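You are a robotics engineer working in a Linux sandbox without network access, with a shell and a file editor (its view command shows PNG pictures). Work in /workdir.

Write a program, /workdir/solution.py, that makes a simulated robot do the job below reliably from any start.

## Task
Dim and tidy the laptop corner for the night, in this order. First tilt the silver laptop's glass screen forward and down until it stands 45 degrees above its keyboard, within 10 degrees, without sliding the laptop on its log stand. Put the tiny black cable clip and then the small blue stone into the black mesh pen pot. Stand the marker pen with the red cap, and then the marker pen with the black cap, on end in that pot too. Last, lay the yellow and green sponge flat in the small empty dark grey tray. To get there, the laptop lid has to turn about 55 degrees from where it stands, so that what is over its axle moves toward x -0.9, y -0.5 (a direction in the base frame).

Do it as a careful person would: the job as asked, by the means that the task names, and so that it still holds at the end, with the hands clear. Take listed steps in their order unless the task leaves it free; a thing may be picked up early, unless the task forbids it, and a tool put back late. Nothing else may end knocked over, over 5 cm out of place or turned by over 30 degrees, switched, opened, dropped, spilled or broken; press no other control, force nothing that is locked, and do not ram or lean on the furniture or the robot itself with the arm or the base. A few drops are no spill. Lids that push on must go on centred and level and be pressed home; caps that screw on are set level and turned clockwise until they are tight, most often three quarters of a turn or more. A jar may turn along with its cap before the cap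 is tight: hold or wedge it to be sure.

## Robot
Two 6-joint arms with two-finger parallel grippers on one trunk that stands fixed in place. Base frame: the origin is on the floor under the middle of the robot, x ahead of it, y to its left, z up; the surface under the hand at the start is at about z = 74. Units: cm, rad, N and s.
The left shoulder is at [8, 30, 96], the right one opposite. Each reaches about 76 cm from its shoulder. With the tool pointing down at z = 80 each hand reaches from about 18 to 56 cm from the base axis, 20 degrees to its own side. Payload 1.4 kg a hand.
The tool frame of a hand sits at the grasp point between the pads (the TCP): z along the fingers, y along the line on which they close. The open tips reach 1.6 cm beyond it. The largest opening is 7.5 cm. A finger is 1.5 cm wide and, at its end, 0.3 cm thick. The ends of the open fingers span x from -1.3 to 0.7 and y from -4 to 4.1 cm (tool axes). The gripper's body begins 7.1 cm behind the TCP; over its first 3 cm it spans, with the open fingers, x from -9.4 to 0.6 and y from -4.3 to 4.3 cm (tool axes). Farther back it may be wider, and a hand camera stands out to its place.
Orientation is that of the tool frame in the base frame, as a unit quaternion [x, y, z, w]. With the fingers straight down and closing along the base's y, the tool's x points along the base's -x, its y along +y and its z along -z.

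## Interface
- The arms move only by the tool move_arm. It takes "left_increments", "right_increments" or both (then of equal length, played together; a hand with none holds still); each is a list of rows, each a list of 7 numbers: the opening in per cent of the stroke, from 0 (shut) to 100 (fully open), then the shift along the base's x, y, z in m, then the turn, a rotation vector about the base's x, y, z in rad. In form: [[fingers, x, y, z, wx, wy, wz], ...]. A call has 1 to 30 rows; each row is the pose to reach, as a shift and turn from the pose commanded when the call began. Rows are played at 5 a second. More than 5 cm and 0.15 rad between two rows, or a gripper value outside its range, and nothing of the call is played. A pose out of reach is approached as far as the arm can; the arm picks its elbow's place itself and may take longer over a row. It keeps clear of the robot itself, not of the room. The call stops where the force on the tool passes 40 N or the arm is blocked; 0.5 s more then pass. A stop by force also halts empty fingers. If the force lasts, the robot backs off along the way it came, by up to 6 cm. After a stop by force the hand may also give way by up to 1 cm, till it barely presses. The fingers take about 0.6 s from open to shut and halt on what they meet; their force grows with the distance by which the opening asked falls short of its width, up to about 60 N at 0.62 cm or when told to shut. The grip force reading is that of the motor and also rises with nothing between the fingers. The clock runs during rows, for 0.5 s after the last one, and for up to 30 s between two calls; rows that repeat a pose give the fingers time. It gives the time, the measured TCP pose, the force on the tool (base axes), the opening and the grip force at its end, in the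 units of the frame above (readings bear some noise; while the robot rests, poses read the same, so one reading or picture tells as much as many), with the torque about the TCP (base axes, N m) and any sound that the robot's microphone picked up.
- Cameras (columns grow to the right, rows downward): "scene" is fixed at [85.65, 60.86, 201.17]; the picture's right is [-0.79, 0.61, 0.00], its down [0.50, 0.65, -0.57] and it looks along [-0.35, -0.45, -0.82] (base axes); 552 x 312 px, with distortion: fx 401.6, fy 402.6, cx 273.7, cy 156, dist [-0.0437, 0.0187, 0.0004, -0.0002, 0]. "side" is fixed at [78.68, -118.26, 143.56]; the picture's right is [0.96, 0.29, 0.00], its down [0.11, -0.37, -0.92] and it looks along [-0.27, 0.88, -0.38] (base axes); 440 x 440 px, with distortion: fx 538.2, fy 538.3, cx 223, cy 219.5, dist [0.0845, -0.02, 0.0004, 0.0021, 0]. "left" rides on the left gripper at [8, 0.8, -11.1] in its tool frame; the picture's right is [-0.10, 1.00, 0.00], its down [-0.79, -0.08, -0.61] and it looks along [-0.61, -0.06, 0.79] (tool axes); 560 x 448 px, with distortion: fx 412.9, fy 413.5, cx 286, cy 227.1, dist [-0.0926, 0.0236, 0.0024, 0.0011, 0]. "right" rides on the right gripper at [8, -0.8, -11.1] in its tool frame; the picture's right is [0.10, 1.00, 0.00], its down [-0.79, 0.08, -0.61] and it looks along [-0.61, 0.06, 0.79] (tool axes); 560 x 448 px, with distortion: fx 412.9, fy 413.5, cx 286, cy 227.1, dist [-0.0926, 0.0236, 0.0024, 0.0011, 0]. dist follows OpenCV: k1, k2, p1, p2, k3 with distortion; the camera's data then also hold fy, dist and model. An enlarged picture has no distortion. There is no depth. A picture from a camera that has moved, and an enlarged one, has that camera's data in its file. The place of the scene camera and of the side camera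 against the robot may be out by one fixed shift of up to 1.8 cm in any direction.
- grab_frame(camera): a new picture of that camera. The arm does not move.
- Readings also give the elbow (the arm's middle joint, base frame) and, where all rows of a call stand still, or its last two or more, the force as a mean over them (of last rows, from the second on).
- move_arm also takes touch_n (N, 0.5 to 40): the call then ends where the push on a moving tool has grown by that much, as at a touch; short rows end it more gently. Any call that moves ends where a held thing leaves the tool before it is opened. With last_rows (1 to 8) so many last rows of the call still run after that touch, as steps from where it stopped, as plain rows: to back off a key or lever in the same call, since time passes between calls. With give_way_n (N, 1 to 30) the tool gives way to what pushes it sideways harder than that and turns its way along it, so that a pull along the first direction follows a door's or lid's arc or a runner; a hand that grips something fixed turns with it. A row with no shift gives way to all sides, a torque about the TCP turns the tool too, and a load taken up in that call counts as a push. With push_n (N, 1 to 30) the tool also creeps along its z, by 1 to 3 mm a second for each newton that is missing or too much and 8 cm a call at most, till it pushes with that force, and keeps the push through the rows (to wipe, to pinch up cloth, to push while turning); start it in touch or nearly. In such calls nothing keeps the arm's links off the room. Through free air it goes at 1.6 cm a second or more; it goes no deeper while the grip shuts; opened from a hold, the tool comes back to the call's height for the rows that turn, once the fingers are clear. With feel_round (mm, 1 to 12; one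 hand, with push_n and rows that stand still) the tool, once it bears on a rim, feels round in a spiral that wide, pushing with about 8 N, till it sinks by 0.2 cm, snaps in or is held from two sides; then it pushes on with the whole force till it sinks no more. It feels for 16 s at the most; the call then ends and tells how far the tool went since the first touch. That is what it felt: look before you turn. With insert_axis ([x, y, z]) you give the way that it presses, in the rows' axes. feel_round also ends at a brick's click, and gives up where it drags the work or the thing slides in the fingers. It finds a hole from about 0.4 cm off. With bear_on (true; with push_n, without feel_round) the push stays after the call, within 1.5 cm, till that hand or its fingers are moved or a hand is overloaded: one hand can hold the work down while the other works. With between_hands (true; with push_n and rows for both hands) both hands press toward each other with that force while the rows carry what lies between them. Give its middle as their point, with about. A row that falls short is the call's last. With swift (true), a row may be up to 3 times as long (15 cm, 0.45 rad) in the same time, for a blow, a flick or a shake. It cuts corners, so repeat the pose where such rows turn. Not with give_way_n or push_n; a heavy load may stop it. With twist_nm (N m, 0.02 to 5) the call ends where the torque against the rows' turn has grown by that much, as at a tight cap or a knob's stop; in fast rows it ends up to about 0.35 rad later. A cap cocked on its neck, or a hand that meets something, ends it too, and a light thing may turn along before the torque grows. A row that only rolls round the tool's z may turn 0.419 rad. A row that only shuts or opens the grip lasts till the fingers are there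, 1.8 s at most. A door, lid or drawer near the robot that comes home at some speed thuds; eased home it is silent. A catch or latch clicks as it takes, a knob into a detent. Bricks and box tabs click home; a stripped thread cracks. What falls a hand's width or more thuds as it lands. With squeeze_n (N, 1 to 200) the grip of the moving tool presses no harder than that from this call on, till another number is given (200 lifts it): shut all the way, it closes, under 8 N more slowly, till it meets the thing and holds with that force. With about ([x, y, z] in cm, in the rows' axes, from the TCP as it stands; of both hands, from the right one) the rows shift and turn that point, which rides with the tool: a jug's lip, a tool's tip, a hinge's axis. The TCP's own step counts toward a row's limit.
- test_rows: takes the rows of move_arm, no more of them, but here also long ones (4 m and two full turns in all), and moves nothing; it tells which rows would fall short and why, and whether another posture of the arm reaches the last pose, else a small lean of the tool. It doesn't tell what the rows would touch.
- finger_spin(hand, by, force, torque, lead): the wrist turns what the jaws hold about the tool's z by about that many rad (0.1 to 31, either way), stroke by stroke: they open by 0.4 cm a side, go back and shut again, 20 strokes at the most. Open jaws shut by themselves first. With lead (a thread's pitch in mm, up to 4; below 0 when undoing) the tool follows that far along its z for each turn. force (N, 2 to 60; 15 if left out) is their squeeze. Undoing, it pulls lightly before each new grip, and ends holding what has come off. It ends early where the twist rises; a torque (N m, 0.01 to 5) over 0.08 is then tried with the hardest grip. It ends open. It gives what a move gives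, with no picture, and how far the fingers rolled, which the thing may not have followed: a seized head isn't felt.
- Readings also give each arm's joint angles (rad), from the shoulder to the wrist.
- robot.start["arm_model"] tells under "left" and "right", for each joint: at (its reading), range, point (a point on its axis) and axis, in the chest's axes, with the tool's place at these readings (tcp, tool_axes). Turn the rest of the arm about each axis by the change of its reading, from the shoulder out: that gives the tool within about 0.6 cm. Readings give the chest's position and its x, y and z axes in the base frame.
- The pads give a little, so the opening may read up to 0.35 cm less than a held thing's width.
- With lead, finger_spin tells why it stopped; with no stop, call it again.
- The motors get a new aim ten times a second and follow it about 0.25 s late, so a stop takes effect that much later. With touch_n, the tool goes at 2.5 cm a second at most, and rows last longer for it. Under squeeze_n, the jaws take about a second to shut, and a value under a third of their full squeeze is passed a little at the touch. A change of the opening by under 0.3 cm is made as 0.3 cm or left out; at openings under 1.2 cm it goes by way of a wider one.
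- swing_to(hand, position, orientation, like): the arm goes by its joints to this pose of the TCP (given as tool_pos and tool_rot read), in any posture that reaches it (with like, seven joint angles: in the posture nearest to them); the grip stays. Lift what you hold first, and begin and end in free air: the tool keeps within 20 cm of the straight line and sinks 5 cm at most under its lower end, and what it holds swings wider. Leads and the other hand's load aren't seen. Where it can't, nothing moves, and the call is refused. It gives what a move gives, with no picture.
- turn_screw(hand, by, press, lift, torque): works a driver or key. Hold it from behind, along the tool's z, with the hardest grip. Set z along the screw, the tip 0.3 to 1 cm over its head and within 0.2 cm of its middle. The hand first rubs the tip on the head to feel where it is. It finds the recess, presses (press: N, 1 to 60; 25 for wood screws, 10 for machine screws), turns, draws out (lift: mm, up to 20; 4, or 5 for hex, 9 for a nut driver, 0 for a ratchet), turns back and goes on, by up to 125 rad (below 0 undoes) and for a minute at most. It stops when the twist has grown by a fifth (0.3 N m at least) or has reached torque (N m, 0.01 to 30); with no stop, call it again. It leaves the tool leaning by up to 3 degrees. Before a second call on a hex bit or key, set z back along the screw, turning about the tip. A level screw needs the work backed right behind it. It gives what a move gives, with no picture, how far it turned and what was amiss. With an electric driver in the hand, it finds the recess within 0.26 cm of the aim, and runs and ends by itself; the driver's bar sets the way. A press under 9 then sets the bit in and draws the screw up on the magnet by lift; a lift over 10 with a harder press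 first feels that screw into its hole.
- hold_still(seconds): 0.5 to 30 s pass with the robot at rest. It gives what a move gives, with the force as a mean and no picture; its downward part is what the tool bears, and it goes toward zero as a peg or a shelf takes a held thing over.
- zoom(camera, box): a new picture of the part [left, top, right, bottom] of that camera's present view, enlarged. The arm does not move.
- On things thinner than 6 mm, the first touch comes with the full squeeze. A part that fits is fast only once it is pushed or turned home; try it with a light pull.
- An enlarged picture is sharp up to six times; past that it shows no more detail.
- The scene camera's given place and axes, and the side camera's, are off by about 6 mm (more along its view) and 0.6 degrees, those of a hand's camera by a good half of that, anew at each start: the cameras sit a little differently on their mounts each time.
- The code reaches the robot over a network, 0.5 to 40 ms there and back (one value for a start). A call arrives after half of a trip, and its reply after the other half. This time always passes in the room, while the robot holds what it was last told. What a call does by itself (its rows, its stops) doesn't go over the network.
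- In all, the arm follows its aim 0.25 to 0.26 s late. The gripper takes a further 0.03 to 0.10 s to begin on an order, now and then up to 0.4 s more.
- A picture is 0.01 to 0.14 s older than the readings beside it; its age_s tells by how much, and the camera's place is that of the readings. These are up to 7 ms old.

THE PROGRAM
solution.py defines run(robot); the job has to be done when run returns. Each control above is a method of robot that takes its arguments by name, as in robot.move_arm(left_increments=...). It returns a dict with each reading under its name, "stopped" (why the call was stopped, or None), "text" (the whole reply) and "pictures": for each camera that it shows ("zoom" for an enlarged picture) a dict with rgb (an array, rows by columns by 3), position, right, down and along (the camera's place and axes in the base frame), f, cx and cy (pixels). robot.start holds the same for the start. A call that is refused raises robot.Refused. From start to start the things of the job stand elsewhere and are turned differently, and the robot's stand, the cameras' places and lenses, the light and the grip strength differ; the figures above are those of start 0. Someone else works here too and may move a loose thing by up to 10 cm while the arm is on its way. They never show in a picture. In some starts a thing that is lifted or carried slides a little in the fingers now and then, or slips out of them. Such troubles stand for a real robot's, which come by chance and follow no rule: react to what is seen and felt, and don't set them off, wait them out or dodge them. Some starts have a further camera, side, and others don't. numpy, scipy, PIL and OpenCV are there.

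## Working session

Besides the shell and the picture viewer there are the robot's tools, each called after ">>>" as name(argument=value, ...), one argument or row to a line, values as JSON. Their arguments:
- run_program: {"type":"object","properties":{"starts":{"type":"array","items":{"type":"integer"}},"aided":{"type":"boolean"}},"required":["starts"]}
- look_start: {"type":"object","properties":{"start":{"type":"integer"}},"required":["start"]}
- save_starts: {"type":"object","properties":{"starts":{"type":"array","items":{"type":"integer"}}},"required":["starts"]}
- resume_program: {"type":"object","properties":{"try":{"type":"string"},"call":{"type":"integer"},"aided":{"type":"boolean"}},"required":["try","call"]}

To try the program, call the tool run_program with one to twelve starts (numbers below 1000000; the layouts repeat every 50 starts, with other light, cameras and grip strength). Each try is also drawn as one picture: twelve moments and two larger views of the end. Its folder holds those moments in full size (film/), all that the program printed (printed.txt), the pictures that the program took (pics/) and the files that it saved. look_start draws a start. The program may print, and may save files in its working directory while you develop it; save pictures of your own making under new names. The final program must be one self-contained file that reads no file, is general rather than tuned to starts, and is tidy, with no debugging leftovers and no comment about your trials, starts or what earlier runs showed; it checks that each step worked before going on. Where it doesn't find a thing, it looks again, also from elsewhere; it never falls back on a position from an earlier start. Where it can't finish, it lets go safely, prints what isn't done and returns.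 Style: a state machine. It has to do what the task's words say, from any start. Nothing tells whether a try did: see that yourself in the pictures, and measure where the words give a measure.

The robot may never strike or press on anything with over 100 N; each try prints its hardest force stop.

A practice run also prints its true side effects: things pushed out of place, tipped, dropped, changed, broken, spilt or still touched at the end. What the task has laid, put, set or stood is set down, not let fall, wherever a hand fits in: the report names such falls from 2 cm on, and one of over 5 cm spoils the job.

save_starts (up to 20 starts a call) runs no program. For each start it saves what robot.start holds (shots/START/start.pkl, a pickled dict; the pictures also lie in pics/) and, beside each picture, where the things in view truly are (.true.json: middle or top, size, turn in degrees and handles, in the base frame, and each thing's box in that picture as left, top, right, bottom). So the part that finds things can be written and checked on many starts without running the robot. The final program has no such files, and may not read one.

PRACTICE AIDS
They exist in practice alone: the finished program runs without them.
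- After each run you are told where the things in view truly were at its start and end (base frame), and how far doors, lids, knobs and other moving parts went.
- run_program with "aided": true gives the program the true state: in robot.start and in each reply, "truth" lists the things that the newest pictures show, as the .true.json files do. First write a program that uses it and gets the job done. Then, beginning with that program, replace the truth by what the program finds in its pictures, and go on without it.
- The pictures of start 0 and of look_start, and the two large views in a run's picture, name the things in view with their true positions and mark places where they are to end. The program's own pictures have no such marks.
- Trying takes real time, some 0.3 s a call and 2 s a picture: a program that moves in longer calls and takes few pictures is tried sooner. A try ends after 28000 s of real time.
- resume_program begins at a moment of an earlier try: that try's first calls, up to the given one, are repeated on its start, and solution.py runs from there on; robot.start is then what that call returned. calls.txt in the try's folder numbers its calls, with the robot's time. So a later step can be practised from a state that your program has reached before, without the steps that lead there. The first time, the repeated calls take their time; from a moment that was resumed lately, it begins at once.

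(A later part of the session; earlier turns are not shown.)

```bash
cd /workdir && cat build.sh && wc -l src/*.py dev/*.py && cat src/p1_geometry.py src/p2_arm.py
```

```text
#!/bin/sh
cd /workdir; cat src/p*.py > main.py; python3 -c "import ast;ast.parse(open('main.py').read())"
if [ "$1" = final ]; then cp main.py solution.py; else cp dev/wrap.py solution.py; fi
   94 src/p1_geometry.py
  162 src/p2_arm.py
  309 src/p3_vision.py
   18 dev/e0.py
   19 dev/e1.py
   61 dev/e2.py
   39 dev/e3.py
   35 dev/e4.py
   16 dev/e5.py
   67 dev/lib.py
   13 dev/summ.py
   26 dev/t1.py
   58 dev/vis.py
    0 dev/wrap.py
  917 total
"""Dim and tidy the laptop corner for the night.

The left hand tilts the laptop's lid. The right hand then puts the clip and the stone into the
pen pot, stands the two markers in it and lays the sponge in the tray.

Things are found by fitting their outlines in the pictures of the hand cameras. All pictures are
adjusted together with the errors of the arms' joints, so the arms calibrate themselves as they
look. A state machine (class Job) runs the steps and checks each before it goes on.

Lengths are in cm, angles in rad; a pose is a 4 x 4 matrix in the base frame.
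"""
from dataclasses import dataclass, field
from enum import Enum, auto
from itertools import product

import cv2
import numpy as np
from scipy.spatial.transform import Rotation

DEG = np.pi / 180
UP = np.array([0.0, 0.0, 1.0])
DESK = 74.0


# --------------------------------------------------------------------------------- geometry

def turn(x=0.0, y=0.0, z=0.0):
    """The pose that turns by this rotation vector."""
    pose = np.eye(4)
    pose[:3, :3] = cv2.Rodrigues(np.array([x, y, z], float))[0]
    return pose


def shift(x=0.0, y=0.0, z=0.0):
    """The pose that shifts by this vector."""
    pose = np.eye(4)
    pose[:3, 3] = x, y, z
    return pose


def apply(pose, points):
    return np.asarray(points, float) @ pose[:3, :3].T + pose[:3, 3]


def invert(pose):
    back = np.eye(4)
    back[:3, :3] = pose[:3, :3].T
    back[:3, 3] = -pose[:3, 3] @ pose[:3, :3]
    return back


def placed(pose, point, at=(0, 0, 0)):
    """The pose with the same orientation whose local point `at` lies on `point`."""
    return shift(*(point - apply(pose, at))) @ pose


def difference(start, end):
    """The shift and the rotation vector, in base axes, that lead from one pose to another."""
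    rotation = Rotation.from_matrix(end[:3, :3] @ start[:3, :3].T)
    return np.r_[end[:3, 3] - start[:3, 3], rotation.as_rotvec()]


def derivative(pose_of, values):
    """How a pose shifts and turns with each of the values that it depends on (6 x n)."""
    pose, step = pose_of(values), 1e-3
    columns = [difference(pose, pose_of(values + step * unit)) for unit in np.eye(len(values))]
    return np.array(columns).T / step


def pointing(heading, tilt=0.0, roll=0.0):
    """Fingers down, then tilted toward a heading, then rolled about their own direction."""
    return turn(z=heading) @ turn(y=np.pi - tilt) @ turn(z=roll)


def slab(length, width, radius, bottom, top, x=0.0, steps=4):
    """The corner points of a box with rounded upright edges."""
    ring = [(x + sx * (length / 2 - radius) + radius * np.cos(angle),
             sy * (width / 2 - radius) + radius * np.sin(angle))
            for quarter, (sx, sy) in enumerate(((1, 1), (-1, 1), (-1, -1), (1, -1)))
            for angle in (quarter + np.linspace(0, 1, steps)) * np.pi / 2]
    return np.array([(*point, z) for z in (bottom, top) for point in ring])


def disc(radius, bottom, top):
    return slab(2 * radius, 2 * radius, radius, bottom, top, steps=8)


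def rod(start, end, radius, height):
    """Points round both ends of a cylinder that lies along x."""
    angles = np.linspace(0, 2 * np.pi, 16, endpoint=False)
    return np.array([(x, radius * np.cos(a), height + radius * np.sin(a))
                     for x in (start, end) for a in angles])


# ------------------------------------------------------------------------------------- arms

UPPER_ARM, FOREARM, WRIST, ELBOW_BEND = 26.4, 25.22, 7.39, 0.2402
WRIST_TO_TCP = np.array([4.36, 0.0, 16.65])
JOINT_LOW = np.array([-2.5, -1.45, 0.36, -1.49, -1.49, -2.03])
JOINT_HIGH = np.array([2.5, 2.0, 2.95, 1.49, 1.49, 2.03])
STROKE = 7.5
TIP = 1.6
# Sections through a finger in tool axes: z, x of its hollow edge, thickness. Its straight edge
# lies at FINGER_EDGE.
FINGER = ((TIP, -0.75, 0.3), (0.5, -1.7, 0.6), (-1.5, -3.4, 1.0), (-3.5, -5.5, 1.6),
          (-4.6, -7.2, 2.0), (-5.4, -9.7, 2.4), (-7.1, -9.7, 2.5))
FINGER_EDGE = 0.7

# How far an arm may be expected to differ from its readings.
JOINT_OFFSET = np.array([0.6, 0.6, 0.6, 2.5, 2.5, 2.5]) * DEG
JOINT_SAG = np.array([0.0, 0.005, 0.008, 0.03, 0.03, 0.0]) * DEG      # per cm of the hand's lever
JOINT_PLAY = 0.15 * DEG
BASE_SHIFT, MOUNT_TURN, MOUNT_SHIFT = 0.5, 0.4 * DEG, 0.4
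ARM_ERRORS = 21


class Setback(Exception):
    """A step did not go as planned; the state machine decides what to do about it."""


class Arm:
    """One arm: its kinematics, corrected by the errors found so far, and its moves."""

    def __init__(self, robot, side):
        self.robot, self.side = robot, side
        self.sign = 1 if side == "right" else -1
        self.base = np.array([6.0, -30.0 * self.sign, 96.0])
        self.errors = np.zeros(ARM_ERRORS)
        self.opening = STROKE
        self.read(robot.start)
        self.home = self.joints
        self.home_place = self.nominal(self.home)[:3, 3]
        picture = robot.start["pictures"][side]
        camera = shift(*picture["position"])
        axes = np.array([picture["right"], picture["down"], picture["along"]]).T
        camera[:3, :3] = Rotation.from_matrix(axes).as_matrix()
        self.mount = invert(self.nominal(self.home)) @ camera
        self.lens = np.array([[picture["f"], 0, picture["cx"]],
                              [0, picture.get("fy", picture["f"]), picture["cy"]], [0, 0, 1]])
        self.picture_size = picture["rgb"].shape[:2]
        self.base_shift = np.zeros(3)

    def read(self, reply):
        angles = reply[self.side + "_joint angles"]
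        self.joints = np.array([self.sign * angles[0], angles[1], angles[3], angles[4],
                                self.sign * (angles[5] - np.pi / 2), self.sign * angles[6]])
        self.width = reply[self.side + "_width"]
        self.force = np.array(reply[self.side + "_ft_force"])

    def links(self, joints):
        """The frames of the six joints by the drawing, from the shoulder out."""
        pan = shift(*self.base) @ turn(z=joints[0])
        shoulder = pan @ shift(x=2.0) @ turn(y=joints[1])
        elbow = shoulder @ shift(z=UPPER_ARM) @ turn(y=joints[2] - ELBOW_BEND)
        pitch = elbow @ shift(z=FOREARM) @ turn(y=joints[3] + ELBOW_BEND)
        yaw = pitch @ shift(z=WRIST) @ turn(x=joints[4])
        return pan, shoulder, elbow, pitch, yaw, yaw @ turn(z=joints[5])

    def nominal(self, joints):
        """The tool's pose by the drawing, as the robot reads it."""
        return self.links(joints)[-1] @ shift(*WRIST_TO_TCP)

    def slack(self, joints, errors):
        """By how much the joints truly differ from their readings."""
        links = self.links(joints)
        hand = apply(links[-1], (0, 0, 8))
        levers = np.zeros(6)
        for index, axis in ((1, 1), (2, 1), (3, 1), (4, 0)):
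            (ax, ay), (dx, dy) = links[index][:2, axis], hand[:2] - links[index][:2, 3]
            levers[index] = ay * dx - ax * dy
        return JOINT_OFFSET * errors[:6] + JOINT_SAG * levers * errors[6:12]

    def drift(self, errors):
        """The shift of the whole arm; its readings are about right in the home pose."""
        home = self.nominal(self.home + self.slack(self.home, errors))[:3, 3]
        return self.home_place - home + BASE_SHIFT * errors[12:15]

    def calibrate(self, errors):
        self.errors, self.base_shift = errors, self.drift(errors)

    def tool(self, joints=None, play=0.0, errors=None):
        """The tool's true pose at these readings (the present ones if none are given)."""
        joints = self.joints if joints is None else joints
        drift = self.base_shift if errors is None else self.drift(errors)
        slack = self.slack(joints, self.errors if errors is None else errors)
        return shift(*drift) @ self.nominal(joints + slack + JOINT_PLAY * play)

    def camera_mount(self, errors=None):
        """The camera's true pose in tool axes."""
        errors = self.errors if errors is None else errors
        return shift(*MOUNT_SHIFT * errors[18:21]) @ self.mount @ turn(*MOUNT_TURN * errors[15:18])

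    def solve(self, pose):
        """The readings at which the tool truly has this pose, or None if it is out of reach."""
        wrist = apply(pose, -WRIST_TO_TCP) - self.base - self.base_shift
        pan = np.arctan2(wrist[1], wrist[0])
        axes = turn(z=-pan) @ pose
        pitch = np.arctan2(axes[0, 2], axes[2, 2]) % (2 * np.pi)
        out = np.hypot(wrist[0], wrist[1]) - 2.0 - WRIST * np.sin(pitch)
        high = wrist[2] - WRIST * np.cos(pitch)
        cosine = (out ** 2 + high ** 2 - UPPER_ARM ** 2 - FOREARM ** 2) / (2 * UPPER_ARM * FOREARM)
        if abs(cosine) > 1:
            return None
        bend = np.arccos(cosine)
        lift = np.arctan2(out, high) - np.arctan2(FOREARM * np.sin(bend), UPPER_ARM + FOREARM * cosine)
        joints = np.array([pan, lift, bend + ELBOW_BEND, pitch - lift - bend - ELBOW_BEND,
                           -np.arcsin(np.clip(axes[1, 2], -1, 1)), np.arctan2(axes[1, 0], axes[1, 1])])
        if np.any(joints < JOINT_LOW - 0.15) or np.any(joints > JOINT_HIGH + 0.15):
            return None
        joints = joints - self.slack(joints, self.errors)
        return joints if np.all(joints > JOINT_LOW) and np.all(joints < JOINT_HIGH) else None

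    def straight(self, start, end):
        """The joint path of a straight move between two poses, or None if it is out of reach."""
        step = difference(start, end)
        count = int(max(np.linalg.norm(step[:3]) / 2.5, np.linalg.norm(step[3:]) / 0.1)) + 1
        path = [self.solve(placed(turn(*t * step[3:]) @ start, start[:3, 3] + t * step[:3]))
                for t in np.arange(1, count + 1) / count]
        return None if any(joints is None for joints in path) else path

    def subdivide(self, start, path, pace):
        """The joint path in steps that move the tool by no more than `pace` each."""
        steps = []
        for end in path:
            probes = [self.nominal(start + t * (end - start)) for t in np.linspace(0, 1, 5)]
            moves = np.array([difference(a, b) for a, b in zip(probes, probes[1:])]) * 4
            count = int(max(np.linalg.norm(moves[:, :3], axis=1).max() / pace,
                            np.linalg.norm(moves[:, 3:], axis=1).max() / 0.12)) + 1
            steps += [start + (end - start) * k / count for k in range(1, count + 1)]
            start = end
        return steps

    def play(self, poses, **options):
        """One call of move_arm through these poses of the drawing. Gives why it stopped, if so."""
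        here = self.nominal(self.joints)
        rows = [[100 * self.opening / STROKE, *difference(here, pose) * [.01, .01, .01, 1, 1, 1]]
                for pose in poses]
        reply = self.robot.move_arm(**{self.side + "_increments": np.array(rows).tolist()}, **options)
        self.read(reply)
        return reply["stopped"]

    def follow(self, path, pace=3.5, **options):
        """Moves along a joint path. Gives why it stopped, if it did."""
        while path:
            steps = self.subdivide(self.joints, path, pace)
            stopped = self.play([self.nominal(joints) for joints in steps[:30]], **options)
            if stopped:
                return stopped
            path = steps[30:]
        return None

    def grip(self, opening, **options):
        self.opening = float(np.clip(opening, 0, STROKE))
        return self.play([self.nominal(self.joints)] * 4, **options)
```

```bash
cd /workdir && cat src/p3_vision.py && cat dev/t1.py dev/e2.py
```

```text
# ----------------------------------------------------------------------------------- things

@dataclass(frozen=True, eq=False)
class Kind:
    """What a thing looks like: convex parts in its own axes, each with the name of its colour."""
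    name: str
    parts: tuple
    size: tuple
    yaws: int = 1                    # how many directions are tried in a search ...
    period: float = np.pi            # ... over this angle
    fit: float = 0.6                 # the share of its outline that has to show


MARKER_AXIS, MARKER_END = 0.9, 6.72
POT_RADIUS, POT_WALL, POT_FLOOR, POT_HEIGHT = 4.05, 0.35, 0.4, 9.8
TRAY_FLOOR = 0.3
LID_LENGTH, LID_WIDTH, HINGE_HEIGHT = 22.2, 31.5, 84.7


def marker_kind(name, colour):
    parts = ((rod(1.95, 6.66, 0.95, MARKER_AXIS), colour),
             (rod(-MARKER_END, -6.03, 0.84, MARKER_AXIS), colour),
             (rod(-6.03, 1.95, 0.86, MARKER_AXIS), None))
    return Kind(name, parts, (13.5, 1.9, 1.85), yaws=36, period=2 * np.pi)


CLIP = Kind("cable clip", ((slab(2.2, 1.6, 0.3, 0.1, 1.15), "black"),
                           (slab(0.6, 1.4, 0.2, 1.15, 2.25, x=0.8), "black")),
            (2.2, 1.6, 2.3), yaws=12, period=2 * np.pi)
STONE = Kind("blue stone", ((slab(3.2, 2.55, 1.25, 0.2, 2.0), "blue"),), (3.4, 2.8, 2.4), yaws=6)
RED_MARKER = marker_kind("marker with the red cap", "red")
BLACK_MARKER = marker_kind("marker with the black cap", "black")
SPONGE = Kind("sponge", ((slab(9.5, 6.5, 0.8, 0.1, 3.0), "sponge"),), (9.5, 6.5, 3.2), yaws=12)
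TRAY = Kind("tray", ((slab(12.9, 8.4, 0.75, 0.1, 1.4), "grey"),), (12.9, 8.4, 1.5), yaws=18)
POT = Kind("pen pot", ((disc(POT_RADIUS, 0.0, 0.9), "grey"), (disc(POT_RADIUS, 9.2, POT_HEIGHT), "rim")),
           (8.1, 8.1, POT_HEIGHT))
# The lid's axes: x from the hinge to the top edge, y along the hinge, z out of its back.
LID = Kind("laptop lid", ((np.array([(x, y, 0.0) for x in (2.0, 19.5) for y in (-14.5, 14.5)]), "glow"),),
           (LID_LENGTH, LID_WIDTH, 0.5))
DESK_KINDS = (SPONGE, RED_MARKER, TRAY, POT, BLACK_MARKER, STONE, CLIP)
ON_DESK = np.array([30.0, 30.0, 0.03, 1.0, 1e-3])


def thing_pose(state):
    """A thing's pose from its x, y, z, its yaw and the angle by which its x axis is raised."""
    return shift(*state[:3]) @ turn(z=state[3]) @ turn(y=-state[4])


@dataclass(eq=False)
class Thing:
    """A thing at one place. When it has moved, a new Thing takes over."""
    kind: Kind
    state: np.ndarray
    leeway: np.ndarray = field(default_factory=lambda: ON_DESK)

    def __post_init__(self):
        self.state = np.array(self.state, float)
        self.expected = self.state.copy()

    @property
    def pose(self):
        return thing_pose(self.state)

    def distance(self, other):
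        return np.linalg.norm(self.state[:2] - other.state[:2])


@dataclass
class Outline:
    """Points of a thing, in its axes, with the edges that a picture shows for them."""
    points: np.ndarray
    normals: np.ndarray
    pixels: np.ndarray
    shown: float                     # the share of the outline that is in view
    count: int                       # how many points that is


# --------------------------------------------------------------------------------- pictures

CELL = 0.3
MAP_X, MAP_Y = np.meshgrid(np.arange(12, 78, CELL), np.arange(-66, 14, CELL))


def ramp(values, low, high):
    return np.clip((values - low) / (high - low), 0, 1).astype(np.float32)


def sample(image, pixels, outside=0):
    """The image's values at these pixels (an array of any shape that ends in column, row)."""
    flat = np.clip(pixels.reshape(len(pixels), -1, 2), -9, 9999).astype(np.float32)
    values = cv2.remap(image, flat[..., 0], flat[..., 1], cv2.INTER_LINEAR, borderValue=outside)
    return values.reshape(pixels.shape[:-1])


def hull(pixels):
    return cv2.convexHull(np.clip(pixels, -5000, 5000).astype(np.float32))


def project(lens, camera, points):
    local = apply(invert(camera), points)
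    return local[..., :2] / np.maximum(local[..., 2:], 1.0) * lens.diagonal()[:2] + lens[:2, 2]


def hand_mask(arm, load=(), margin=14):
    """The pixels that the hand and its load (convex parts in tool axes) may hide."""
    parts = [[(x, side * (arm.width / 2 + y), z) for z, edge, thick in pair
              for x in (edge, FINGER_EDGE) for y in (0, thick)]
             for side in (-1, 1) for pair in zip(FINGER, FINGER[1:])]
    parts.append(list(product((-9.7, FINGER_EDGE), (-6, 6), (-5.9, -8))))
    mask = np.zeros(arm.picture_size, np.uint8)
    for part in (*parts, *load):
        cv2.fillConvexPoly(mask, hull(project(arm.lens, arm.camera_mount(), part)).astype(np.int32), 1)
    mask = cv2.dilate(mask, cv2.getStructuringElement(cv2.MORPH_ELLIPSE, (2 * margin + 1,) * 2))
    mask[:3] = mask[-3:] = mask[:, :3] = mask[:, -3:] = 1
    return mask.astype(np.float32)


class View:
    """A picture of a hand's camera, with its colours taken relative to the desk's."""

    def __init__(self, arm, picture, load=()):
        self.arm, self.joints, self.width = arm, arm.joints, arm.width
        self.play = np.zeros(6)
        self.outlines = {}
        self.camera = self.locate(np.r_[arm.errors, self.play])
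        self.motion = derivative(self.locate, np.r_[arm.errors, self.play])
        self.hidden = hand_mask(arm, load)
        rgb = cv2.undistort(picture["rgb"], arm.lens, np.array(picture.get("dist", np.zeros(5)), float))
        self.rgb = cv2.GaussianBlur(rgb, (0, 0), 1.0)
        self.desk_colour = self.find_desk_colour()
        self.maps = {}

    def locate(self, values):
        errors, play = values[:ARM_ERRORS], values[ARM_ERRORS:]
        return self.arm.tool(self.joints, play, errors) @ self.arm.camera_mount(errors)

    def project(self, points):
        return project(self.arm.lens, self.camera, points)

    def find_desk_colour(self):
        rows, columns = np.nonzero(self.hidden[::4, ::4] == 0)
        rays = np.c_[4 * columns, 4 * rows, np.ones(len(rows))] @ np.linalg.inv(self.arm.lens).T
        rays = rays @ self.camera[:3, :3].T
        spots = self.camera[:3, 3] + rays * (DESK - self.camera[2, 3]) / np.minimum(rays[:, 2:], -0.01)
        on_desk = (spots[:, 0] > 18) & (spots[:, 0] < 64) & (np.abs(spots[:, 1] + 25) < 32)
        if on_desk.sum() < 300:
            return np.array([140.0, 138.0, 128.0])
        colours = self.rgb[4 * rows[on_desk], 4 * columns[on_desk]].astype(float)
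        brightness = colours[:, 2]
        return np.median(colours[brightness >= 0.8 * np.percentile(brightness, 80)], axis=0) + 1

    def map(self, name):
        """For each pixel, from 0 to 1, how well it has the named colour."""
        if name not in self.maps:
            red, green, blue = cv2.split((self.rgb / self.desk_colour + 0.02).astype(np.float32))
            recipes = {
                "shade": lambda: blue,
                "gloom": lambda: 1 - self.rgb.min(axis=2).astype(np.float32) / 255,
                "glow": lambda: ramp(self.rgb.min(axis=2), 170, 220),
                "red": lambda: ramp(red / green, 1.4, 1.9) * ramp(green / blue, 1.6, 1.3) * ramp(red, .2, .35),
                "sponge": lambda: ramp(green / blue, 1.15, 1.35) * ramp(red / green, 1.55, 1.35) * ramp(blue, .6, .45),
                "grey": lambda: ramp(np.maximum(red, green), .68, .5) * ramp(green / blue, 1.45, 1.25),
                "black": lambda: ramp(np.maximum(red, green), .55, .35) * ramp(green / blue, 1.45, 1.25),
                "blue": lambda: ramp(green, .65, .45) * ramp(blue / red, 1.0, 1.25),
                "desk": lambda: ramp(blue, .42, .58) * ramp(blue, 1.5, 1.3) * ramp(red / blue, 1.6, 1.35),
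            }
            self.maps[name] = recipes[name]()
        return self.maps[name]

    def from_above(self, image, height, outside=0):
        """The image laid on a level plane, in the cells of the desk's map."""
        cells = np.dstack([MAP_X, MAP_Y, np.full(MAP_X.shape, height)])
        return sample(image, self.project(cells), outside)

    def outline(self, kind, pose, reach):
        """Looks for an edge within `reach` pixels of each of many points round a thing."""
        projected = [self.project(apply(pose, points)) for points, _ in kind.parts]
        hulls = [hull(pixels) for pixels in projected]
        points, tangents = [], []
        for index, ((corners, colour), pixels) in enumerate(zip(kind.parts, projected)):
            if colour is None:
                continue
            start = cv2.convexHull(pixels.astype(np.float32), returnPoints=False)[:, 0]
            end = np.roll(start, -1)
            sides = pixels[end] - pixels[start]
            lengths = np.linalg.norm(sides, axis=1) + 1e-6
            way = np.r_[0, np.cumsum(lengths)]
            count = int(np.clip(way[-1] / 5, 12, 48))
            spots = (np.arange(count) + 0.5) * way[-1] / count
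            side = np.searchsorted(way, spots) - 1
            share = ((spots - way[side]) / lengths[side])[:, None]
            ring = corners[start[side]] * (1 - share) + corners[end[side]] * share
            bare = [all(cv2.pointPolygonTest(other, tuple(pixel), True) < 1.5
                        for other in hulls[:index] + hulls[index + 1:])
                    for pixel in self.project(apply(pose, ring))]
            points.append(ring[bare])
            tangents.append((sides[side] / lengths[side, None])[bare])
        points, tangents = np.vstack(points), np.vstack(tangents)
        if len(points) == 0:
            return Outline(points, tangents, tangents, 0.0, 0)
        pixels, normals = self.project(apply(pose, points)), tangents[:, ::-1] * [1, -1]
        offsets, found, shown = self.edges("gloom" if kind is LID else "shade", pixels, normals, reach)
        pixels = pixels + offsets[:, None] * normals
        return Outline(points[found], normals[found], pixels[found], shown.mean(), shown.sum())

    def edges(self, cue, pixels, normals, reach):
        """Along each normal: where the cue rises most, whether that is an edge, whether in view."""
        across = np.arange(-reach - 3, reach + 3.1, 0.5)
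        along = np.arange(-2, 3)[:, None] * (normals[:, ::-1] * [1, -1])[:, None, None]
        grid = pixels[:, None, None] + across[:, None, None] * normals[:, None, None] + along
        profile = sample(self.map(cue), grid).mean(axis=2)
        hidden = sample(self.hidden, grid, outside=1).max(axis=2) > 0
        inner, outer, across = profile[:, :-8], profile[:, 8:], across[4:-4]
        rise = (outer - inner) * (inner < 0.55) * ~(hidden[:, :-8] | hidden[:, 8:])
        best = np.argmax(rise * (1 - 0.5 * (across / (reach + 1)) ** 2), axis=1)
        inside = np.clip(best, 1, len(across) - 2)
        before, peak, after = (rise[np.arange(len(best)), inside + k] for k in (-1, 0, 1))
        fraction = np.clip(0.5 * (before - after) / np.minimum(before - 2 * peak + after, -1e-6), -1, 1)
        middle = hidden.shape[1] // 2
        shown = ~hidden[:, middle - 6:middle + 7].any(axis=1)
        return across[inside] + 0.5 * fraction, (peak > 0.13) & (best == inside) & shown, shown

    def misfit(self, outline, pose):
        """How many pixels each point lies off its edge, and how that grows as the point shifts."""
        points = apply(pose, outline.points)
        local = apply(invert(self.camera), points)
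        scaled = outline.normals * self.arm.lens.diagonal()[:2]
        slope = np.c_[scaled, -(scaled * local[:, :2]).sum(axis=1) / local[:, 2]] / local[:, 2:]
        errors = ((self.project(points) - outline.pixels) * outline.normals).sum(axis=1)
        return errors, slope @ self.camera[:3, :3].T, points

    def refine(self, thing, reaches, leeway):
        """Moves a thing, within a leeway round where it is, till its outline fits this picture."""
        start = thing.state.copy()
        for reach in reaches:
            outline = self.outline(thing.kind, thing.pose, reach)
            if len(outline.points) < 6:
                return
            motion = derivative(thing_pose, thing.state)
            for _ in range(3):
                errors, slope, points = self.misfit(outline, thing.pose)
                rows = np.c_[slope, np.cross(points - thing.state[:3], slope)] @ motion
                weighted = rows.T / (1 + (errors / max(reach / 3, 1)) ** 2) / EDGE_NOISE ** 2
                thing.state -= np.linalg.solve(weighted @ rows + np.diag(leeway ** -2.0),
                                               weighted @ errors + (thing.state - start) / leeway ** 2)

    def match(self, thing):
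        """The share of a thing's outline in view, and how well edges and colours agree there."""
        outline = self.outline(thing.kind, thing.pose, 4)
        if outline.count < 8:
            return 0.0, 0.0
        errors = self.misfit(outline, thing.pose)[0]
        scale = self.arm.lens[0, 0] / np.linalg.norm(thing.state[:3] - self.camera[:3, 3])
        support = np.exp(-(errors / max(0.13 * scale, 2.0)) ** 4).sum() / outline.count
        agreement = 1.0
        for points, colour in thing.kind.parts:
            if colour in (None, "rim"):
                continue
            pixels = self.project(apply(thing.pose, points))
            inner = pixels.mean(axis=0) + np.array([.2, .4, .6])[:, None, None] * (pixels - pixels.mean(axis=0))
            shown = sample(self.hidden, inner, outside=1) == 0
            if shown.mean() > 0.3:
                agreement = min(agreement, sample(self.map(colour), inner)[shown].mean())
        return outline.shown, support * min(1.0, agreement / 0.6)

    def search(self, kind, most=3):
        """The places on the desk where this picture shows a thing of this kind, the best first."""
        body, colour = kind.parts[0]
        height = DESK + body[:, 2].mean()
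        evidence = self.from_above((2 * self.map(colour) - 1) * (1 - self.hidden), height)
        yaws = np.arange(kind.yaws) * kind.period / kind.yaws
        scores = np.array([cv2.filter2D(evidence, -1, footprint(kind, yaw), borderType=cv2.BORDER_CONSTANT)
                           for yaw in yaws])
        best, finds = scores.max(axis=0), []
        for _ in range(most):
            cell = np.unravel_index(best.argmax(), best.shape)
            if best[cell] < 0.4:
                break
            best[np.hypot(MAP_X - MAP_X[cell], MAP_Y - MAP_Y[cell]) < 0.6 * kind.size[1] + 1] = 0
            yaw = yaws[scores[:, cell[0], cell[1]].argmax()]
            seeds = yaw + np.arange(0, kind.period - 0.1, np.pi / 2 if kind is CLIP else np.pi)
            options = []
            for seed in seeds:
                thing = Thing(kind, (MAP_X[cell], MAP_Y[cell], DESK, seed, 0))
                self.refine(thing, (10, 7, 4), np.array([1.0, 1.0, 0.6, 0.4, 1e-3]))
                shown, quality = self.match(thing)
                options.append((quality * min(1.0, shown + 0.3), thing))
            finds.append(max(options, key=lambda option: option[0]))
        return sorted((find for find in finds if find[0] > kind.fit), key=lambda find: -find[0])


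EDGE_NOISE = 2.0


def footprint(kind, yaw):
    """A filter that gives 1 where a thing's coloured parts lie on the map with bare desk round them."""
    half = int((max(kind.size[:2]) * 0.62 + 1.5) / CELL)
    kernel = np.zeros((2 * half + 1,) * 2, np.float32)
    parts = kind.parts[:2] if kind in (RED_MARKER, BLACK_MARKER) else kind.parts[:1]
    for (points, _), weight in zip(parts, (0.7, 0.3) if len(parts) > 1 else (1.0,)):
        inside = np.zeros(kernel.shape, np.uint8)
        corners = hull(apply(turn(z=yaw), points)[:, :2] / CELL + half)
        cv2.fillConvexPoly(inside, (corners * 16).astype(np.int32), 1, shift=4)
        distance = cv2.distanceTransform(1 - inside, cv2.DIST_L2, 3) * CELL
        ring = (distance > 0.5) & (distance < 1.3)
        kernel += weight * (inside / inside.sum() - ring / ring.sum()) / 2
    return kernel


import sys,pickle,time,json; sys.path[:0]=['/workdir','/workdir/dev']
from main import *
from e2 import things
np.set_printoptions(precision=2,suppress=True,linewidth=170)
class R: pass
NAMES={CLIP:'cable clip',STONE:'blue stone',RED_MARKER:'marker pen',BLACK_MARKER:'marker pen',SPONGE:'sponge',TRAY:'parts tray',POT:'pen pot'}
fits=pickle.load(open('dev/fits.pkl','rb')); k=0
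good={K:[] for K in DESK_KINDS}; bad={K:[] for K in DESK_KINDS}; miss={K:[] for K in DESK_KINDS}; t0=time.time(); yawerr=[]
for d in ('006_start5','006_start16','006_start38'):
    rb=R(); rb.start=pickle.load(open(f'shots/{d.split("start")[1]}/start.pkl','rb')); arm=Arm(rb,'right')
    for o in pickle.load(open(f'runs/{d}/poses.pkl','rb')):
        arm.read(o['r']); v=View(arm,o['pic']); x=fits[k]['x']; k+=1
        cam0=v.camera; true=shift(*x[3:])@placed(turn(*x[:3])@cam0,cam0[:3,3])
        T=things(o['truth'])
        for K in DESK_KINDS:
            tt=[t for t in T if t[0]==NAMES[K]]; t=tt[-1] if K is BLACK_MARKER else tt[0]
            th=Thing(K,(*t[1],DESK,t[2],0)); v.camera=true; shown,q=v.match(th); u=v.project(th.state[:3]); v.camera=cam0
            hit=False
            for sc,f in v.search(K):
                if np.linalg.norm(v.project(f.state[:3])-u)<12:
                    good[K].append(sc); hit=True
                    if K is CLIP: yawerr.append(int(np.degrees((f.state[3]-t[2]+np.pi)%(2*np.pi)-np.pi)))
                else: bad[K].append((k-1,round(sc,2),f.state[:2].round().tolist()))
            if not hit and shown>.8: miss[K].append((k-1,round(shown,2),round(q,2)))
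for K in DESK_KINDS: print(K.name,len(good[K]),np.percentile(good[K],[5,25,50]),'\n  bad',str(bad[K][:8]).replace('np.float64',''),len(bad[K]),'\n  miss',str(miss[K][:8]).replace('np.float64',''),len(miss[K]))
print(yawerr,(time.time()-t0)/90)
import sys; sys.path.insert(0,'/workdir/dev')
from vis import *
S0=dict(cap0=2.1,cap1=6.75,capr=.9,plug0=-6.75,plug1=-5.9,plugr=.85,mz=.9,sl=9,sw=6,sr=.7,sh=3.2,tl=12.6,tw=8.2,tr=.8,th=1.4,pr=4.,pb=.8,prim=9.2,stl=3.4,stw=2.8,sth=2.0,str=1.3)
def parts(S):
    cap=[rod(S['cap0'],S['cap1'],S['capr'],S['mz']),rod(S['plug0'],S['plug1'],S['plugr'],S['mz'])]
    return {'marker pen':cap,'sponge':[slab(S['sl'],S['sw'],S['sr'],0.1,S['sh'])],'parts tray':[slab(S['tl'],S['tw'],S['tr'],0.1,S['th'])],
     'pen pot':[slab(2*S['pr'],2*S['pr'],S['pr'],0,S['pb'],n=7),slab(2*S['pr'],2*S['pr'],S['pr'],S['prim'],9.8,n=7)],'blue stone':[slab(S['stl'],S['stw'],S['str'],0.2,S['sth'])],
     'cable clip':[slab(2.2,1.6,.3,0.1,1.2)]}
def things(truth):
    o=[]
    for t in truth:
        n=t['name']
        if n=='sponge':
            c=np.array(t['corners']); d=c[2]-c[1]; e=c[1]-c[0]
            if np.hypot(*d[:2])<np.hypot(*e[:2]): d=e
            o.append((n,c[:,:2].mean(0),np.arctan2(d[1],d[0])))
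        elif n=='parts tray' and 'top' in t: o.append((n,np.array(t['top'][:2]),np.radians(t['yaw'])))
        elif n in('marker pen','pen pot','blue stone','cable clip') and 'centre' in t: o.append((n,np.array(t['centre'][:2]),np.radians(t['yaw'])))
    return o
def world(S,T):
    P=parts(S); return [p@rz(a).T+[*c,DESK] for n,c,a in T for p in P[n]]
def pose(v,x): return v.R@Rot.from_rotvec(x[:3]).as_matrix().T, v.p+x[3:]
def fit(v,Ws,x=None):
    if x is None:
        best=None
        sm=np.clip((.6-v.tone[...,2])/.3,-1,1)*~v.hidden
        m=np.zeros(sm.shape,np.uint8)
        for P in Ws: cv2.fillConvexPoly(m,cv2.convexHull(v.project(P).round().astype(np.int32)),1)
        k=m-(cv2.dilate(m,np.ones((17,17)))-m).astype(np.float32)*1.0
        c=cv2.matchTemplate(np.pad(sm,40).astype(np.float32),k.astype(np.float32),cv2.TM_CCORR); dy,dx=np.array(np.unravel_index(c.argmax(),c.shape))-40
        x=np.r_[v.R.T@np.array([dy,-dx,0])/413,0,0,0]; reaches=(12,10,6,4,3)
    else: reaches=(4,3)
    for reach in reaches:
        R,p=pose(v,x); E=[v.edges(P,reach,R,p) for P in Ws]
        X=np.vstack([e[0]@P for e,P in zip(E,Ws)]); N=np.vstack([e[1] for e in E]); U=np.vstack([e[2] for e in E])
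        f=lambda x: np.r_[((v.project(X,*pose(v,x))-U)*N).sum(1),x[3:]/3]
        x=least_squares(f,x,loss='cauchy',f_scale=reach/4).x
    return x,E,f(x)
if __name__=='__main__':
  data=[];S=dict(S0)
  for d in ('006_start5','006_start16','006_start38'):
    for o in pickle.load(open(f'runs/{d}/poses.pkl','rb')):
        v=View(o['pic'],o['r']); v.T=things(o['truth']); v.run=d; v.x=None; data.append(v)
  keys=list(S)
  for it in range(4):
    for v in data: v.x,v.E,v.res=fit(v,world(S,v.T),v.x)
    print('median res',np.median([np.median(abs(v.res)) for v in data]))
    def f(s):
        SS=dict(zip(keys,s)); out=[]; cache={}
        for v in data:
            Ws=cache.setdefault((v.run,len(v.T)),None) or world(SS,v.T); cache[(v.run,len(v.T))]=Ws
            X=np.vstack([e[0]@P for e,P in zip(v.E,Ws)]); out.append(((v.project(X,*pose(v,v.x))-np.vstack([e[2] for e in v.E]))*np.vstack([e[1] for e in v.E])).sum(1))
        return np.concatenate(out+[(s-np.array([S0[k] for k in keys]))*3])
    S=dict(zip(keys,least_squares(f,[S[k] for k in keys],loss='cauchy',max_nfev=6).x)); print({k:round(float(x),2) for k,x in S.items()})
  ims=[]
  for v in data[::10]:
    im=v.rgb[:,:,::-1].copy(); im[v.hidden]//=2
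    for P in world(S,v.T): cv2.polylines(im,[cv2.convexHull((v.project(P,*pose(v,v.x))*16).astype(np.int32))],True,(0,255,255),1,cv2.LINE_AA,4)
    ims.append(im)
  cv2.imwrite('view/a.png',np.vstack([np.hstack(ims[i:i+3]) for i in (0,3)]))
  pickle.dump([dict(run=v.run,q=v.q,r=v.r,R0=v.R,p0=v.p,x=v.x,res=np.median(abs(v.res)),n=len(v.res),X=np.vstack([e[0]@P for e,P in zip(v.E,world(S,v.T))]),N=np.vstack([e[1] for e in v.E]),U=np.vstack([e[2] for e in v.E]),K=v.K) for v in data],open('dev/fits.pkl','wb'))
```

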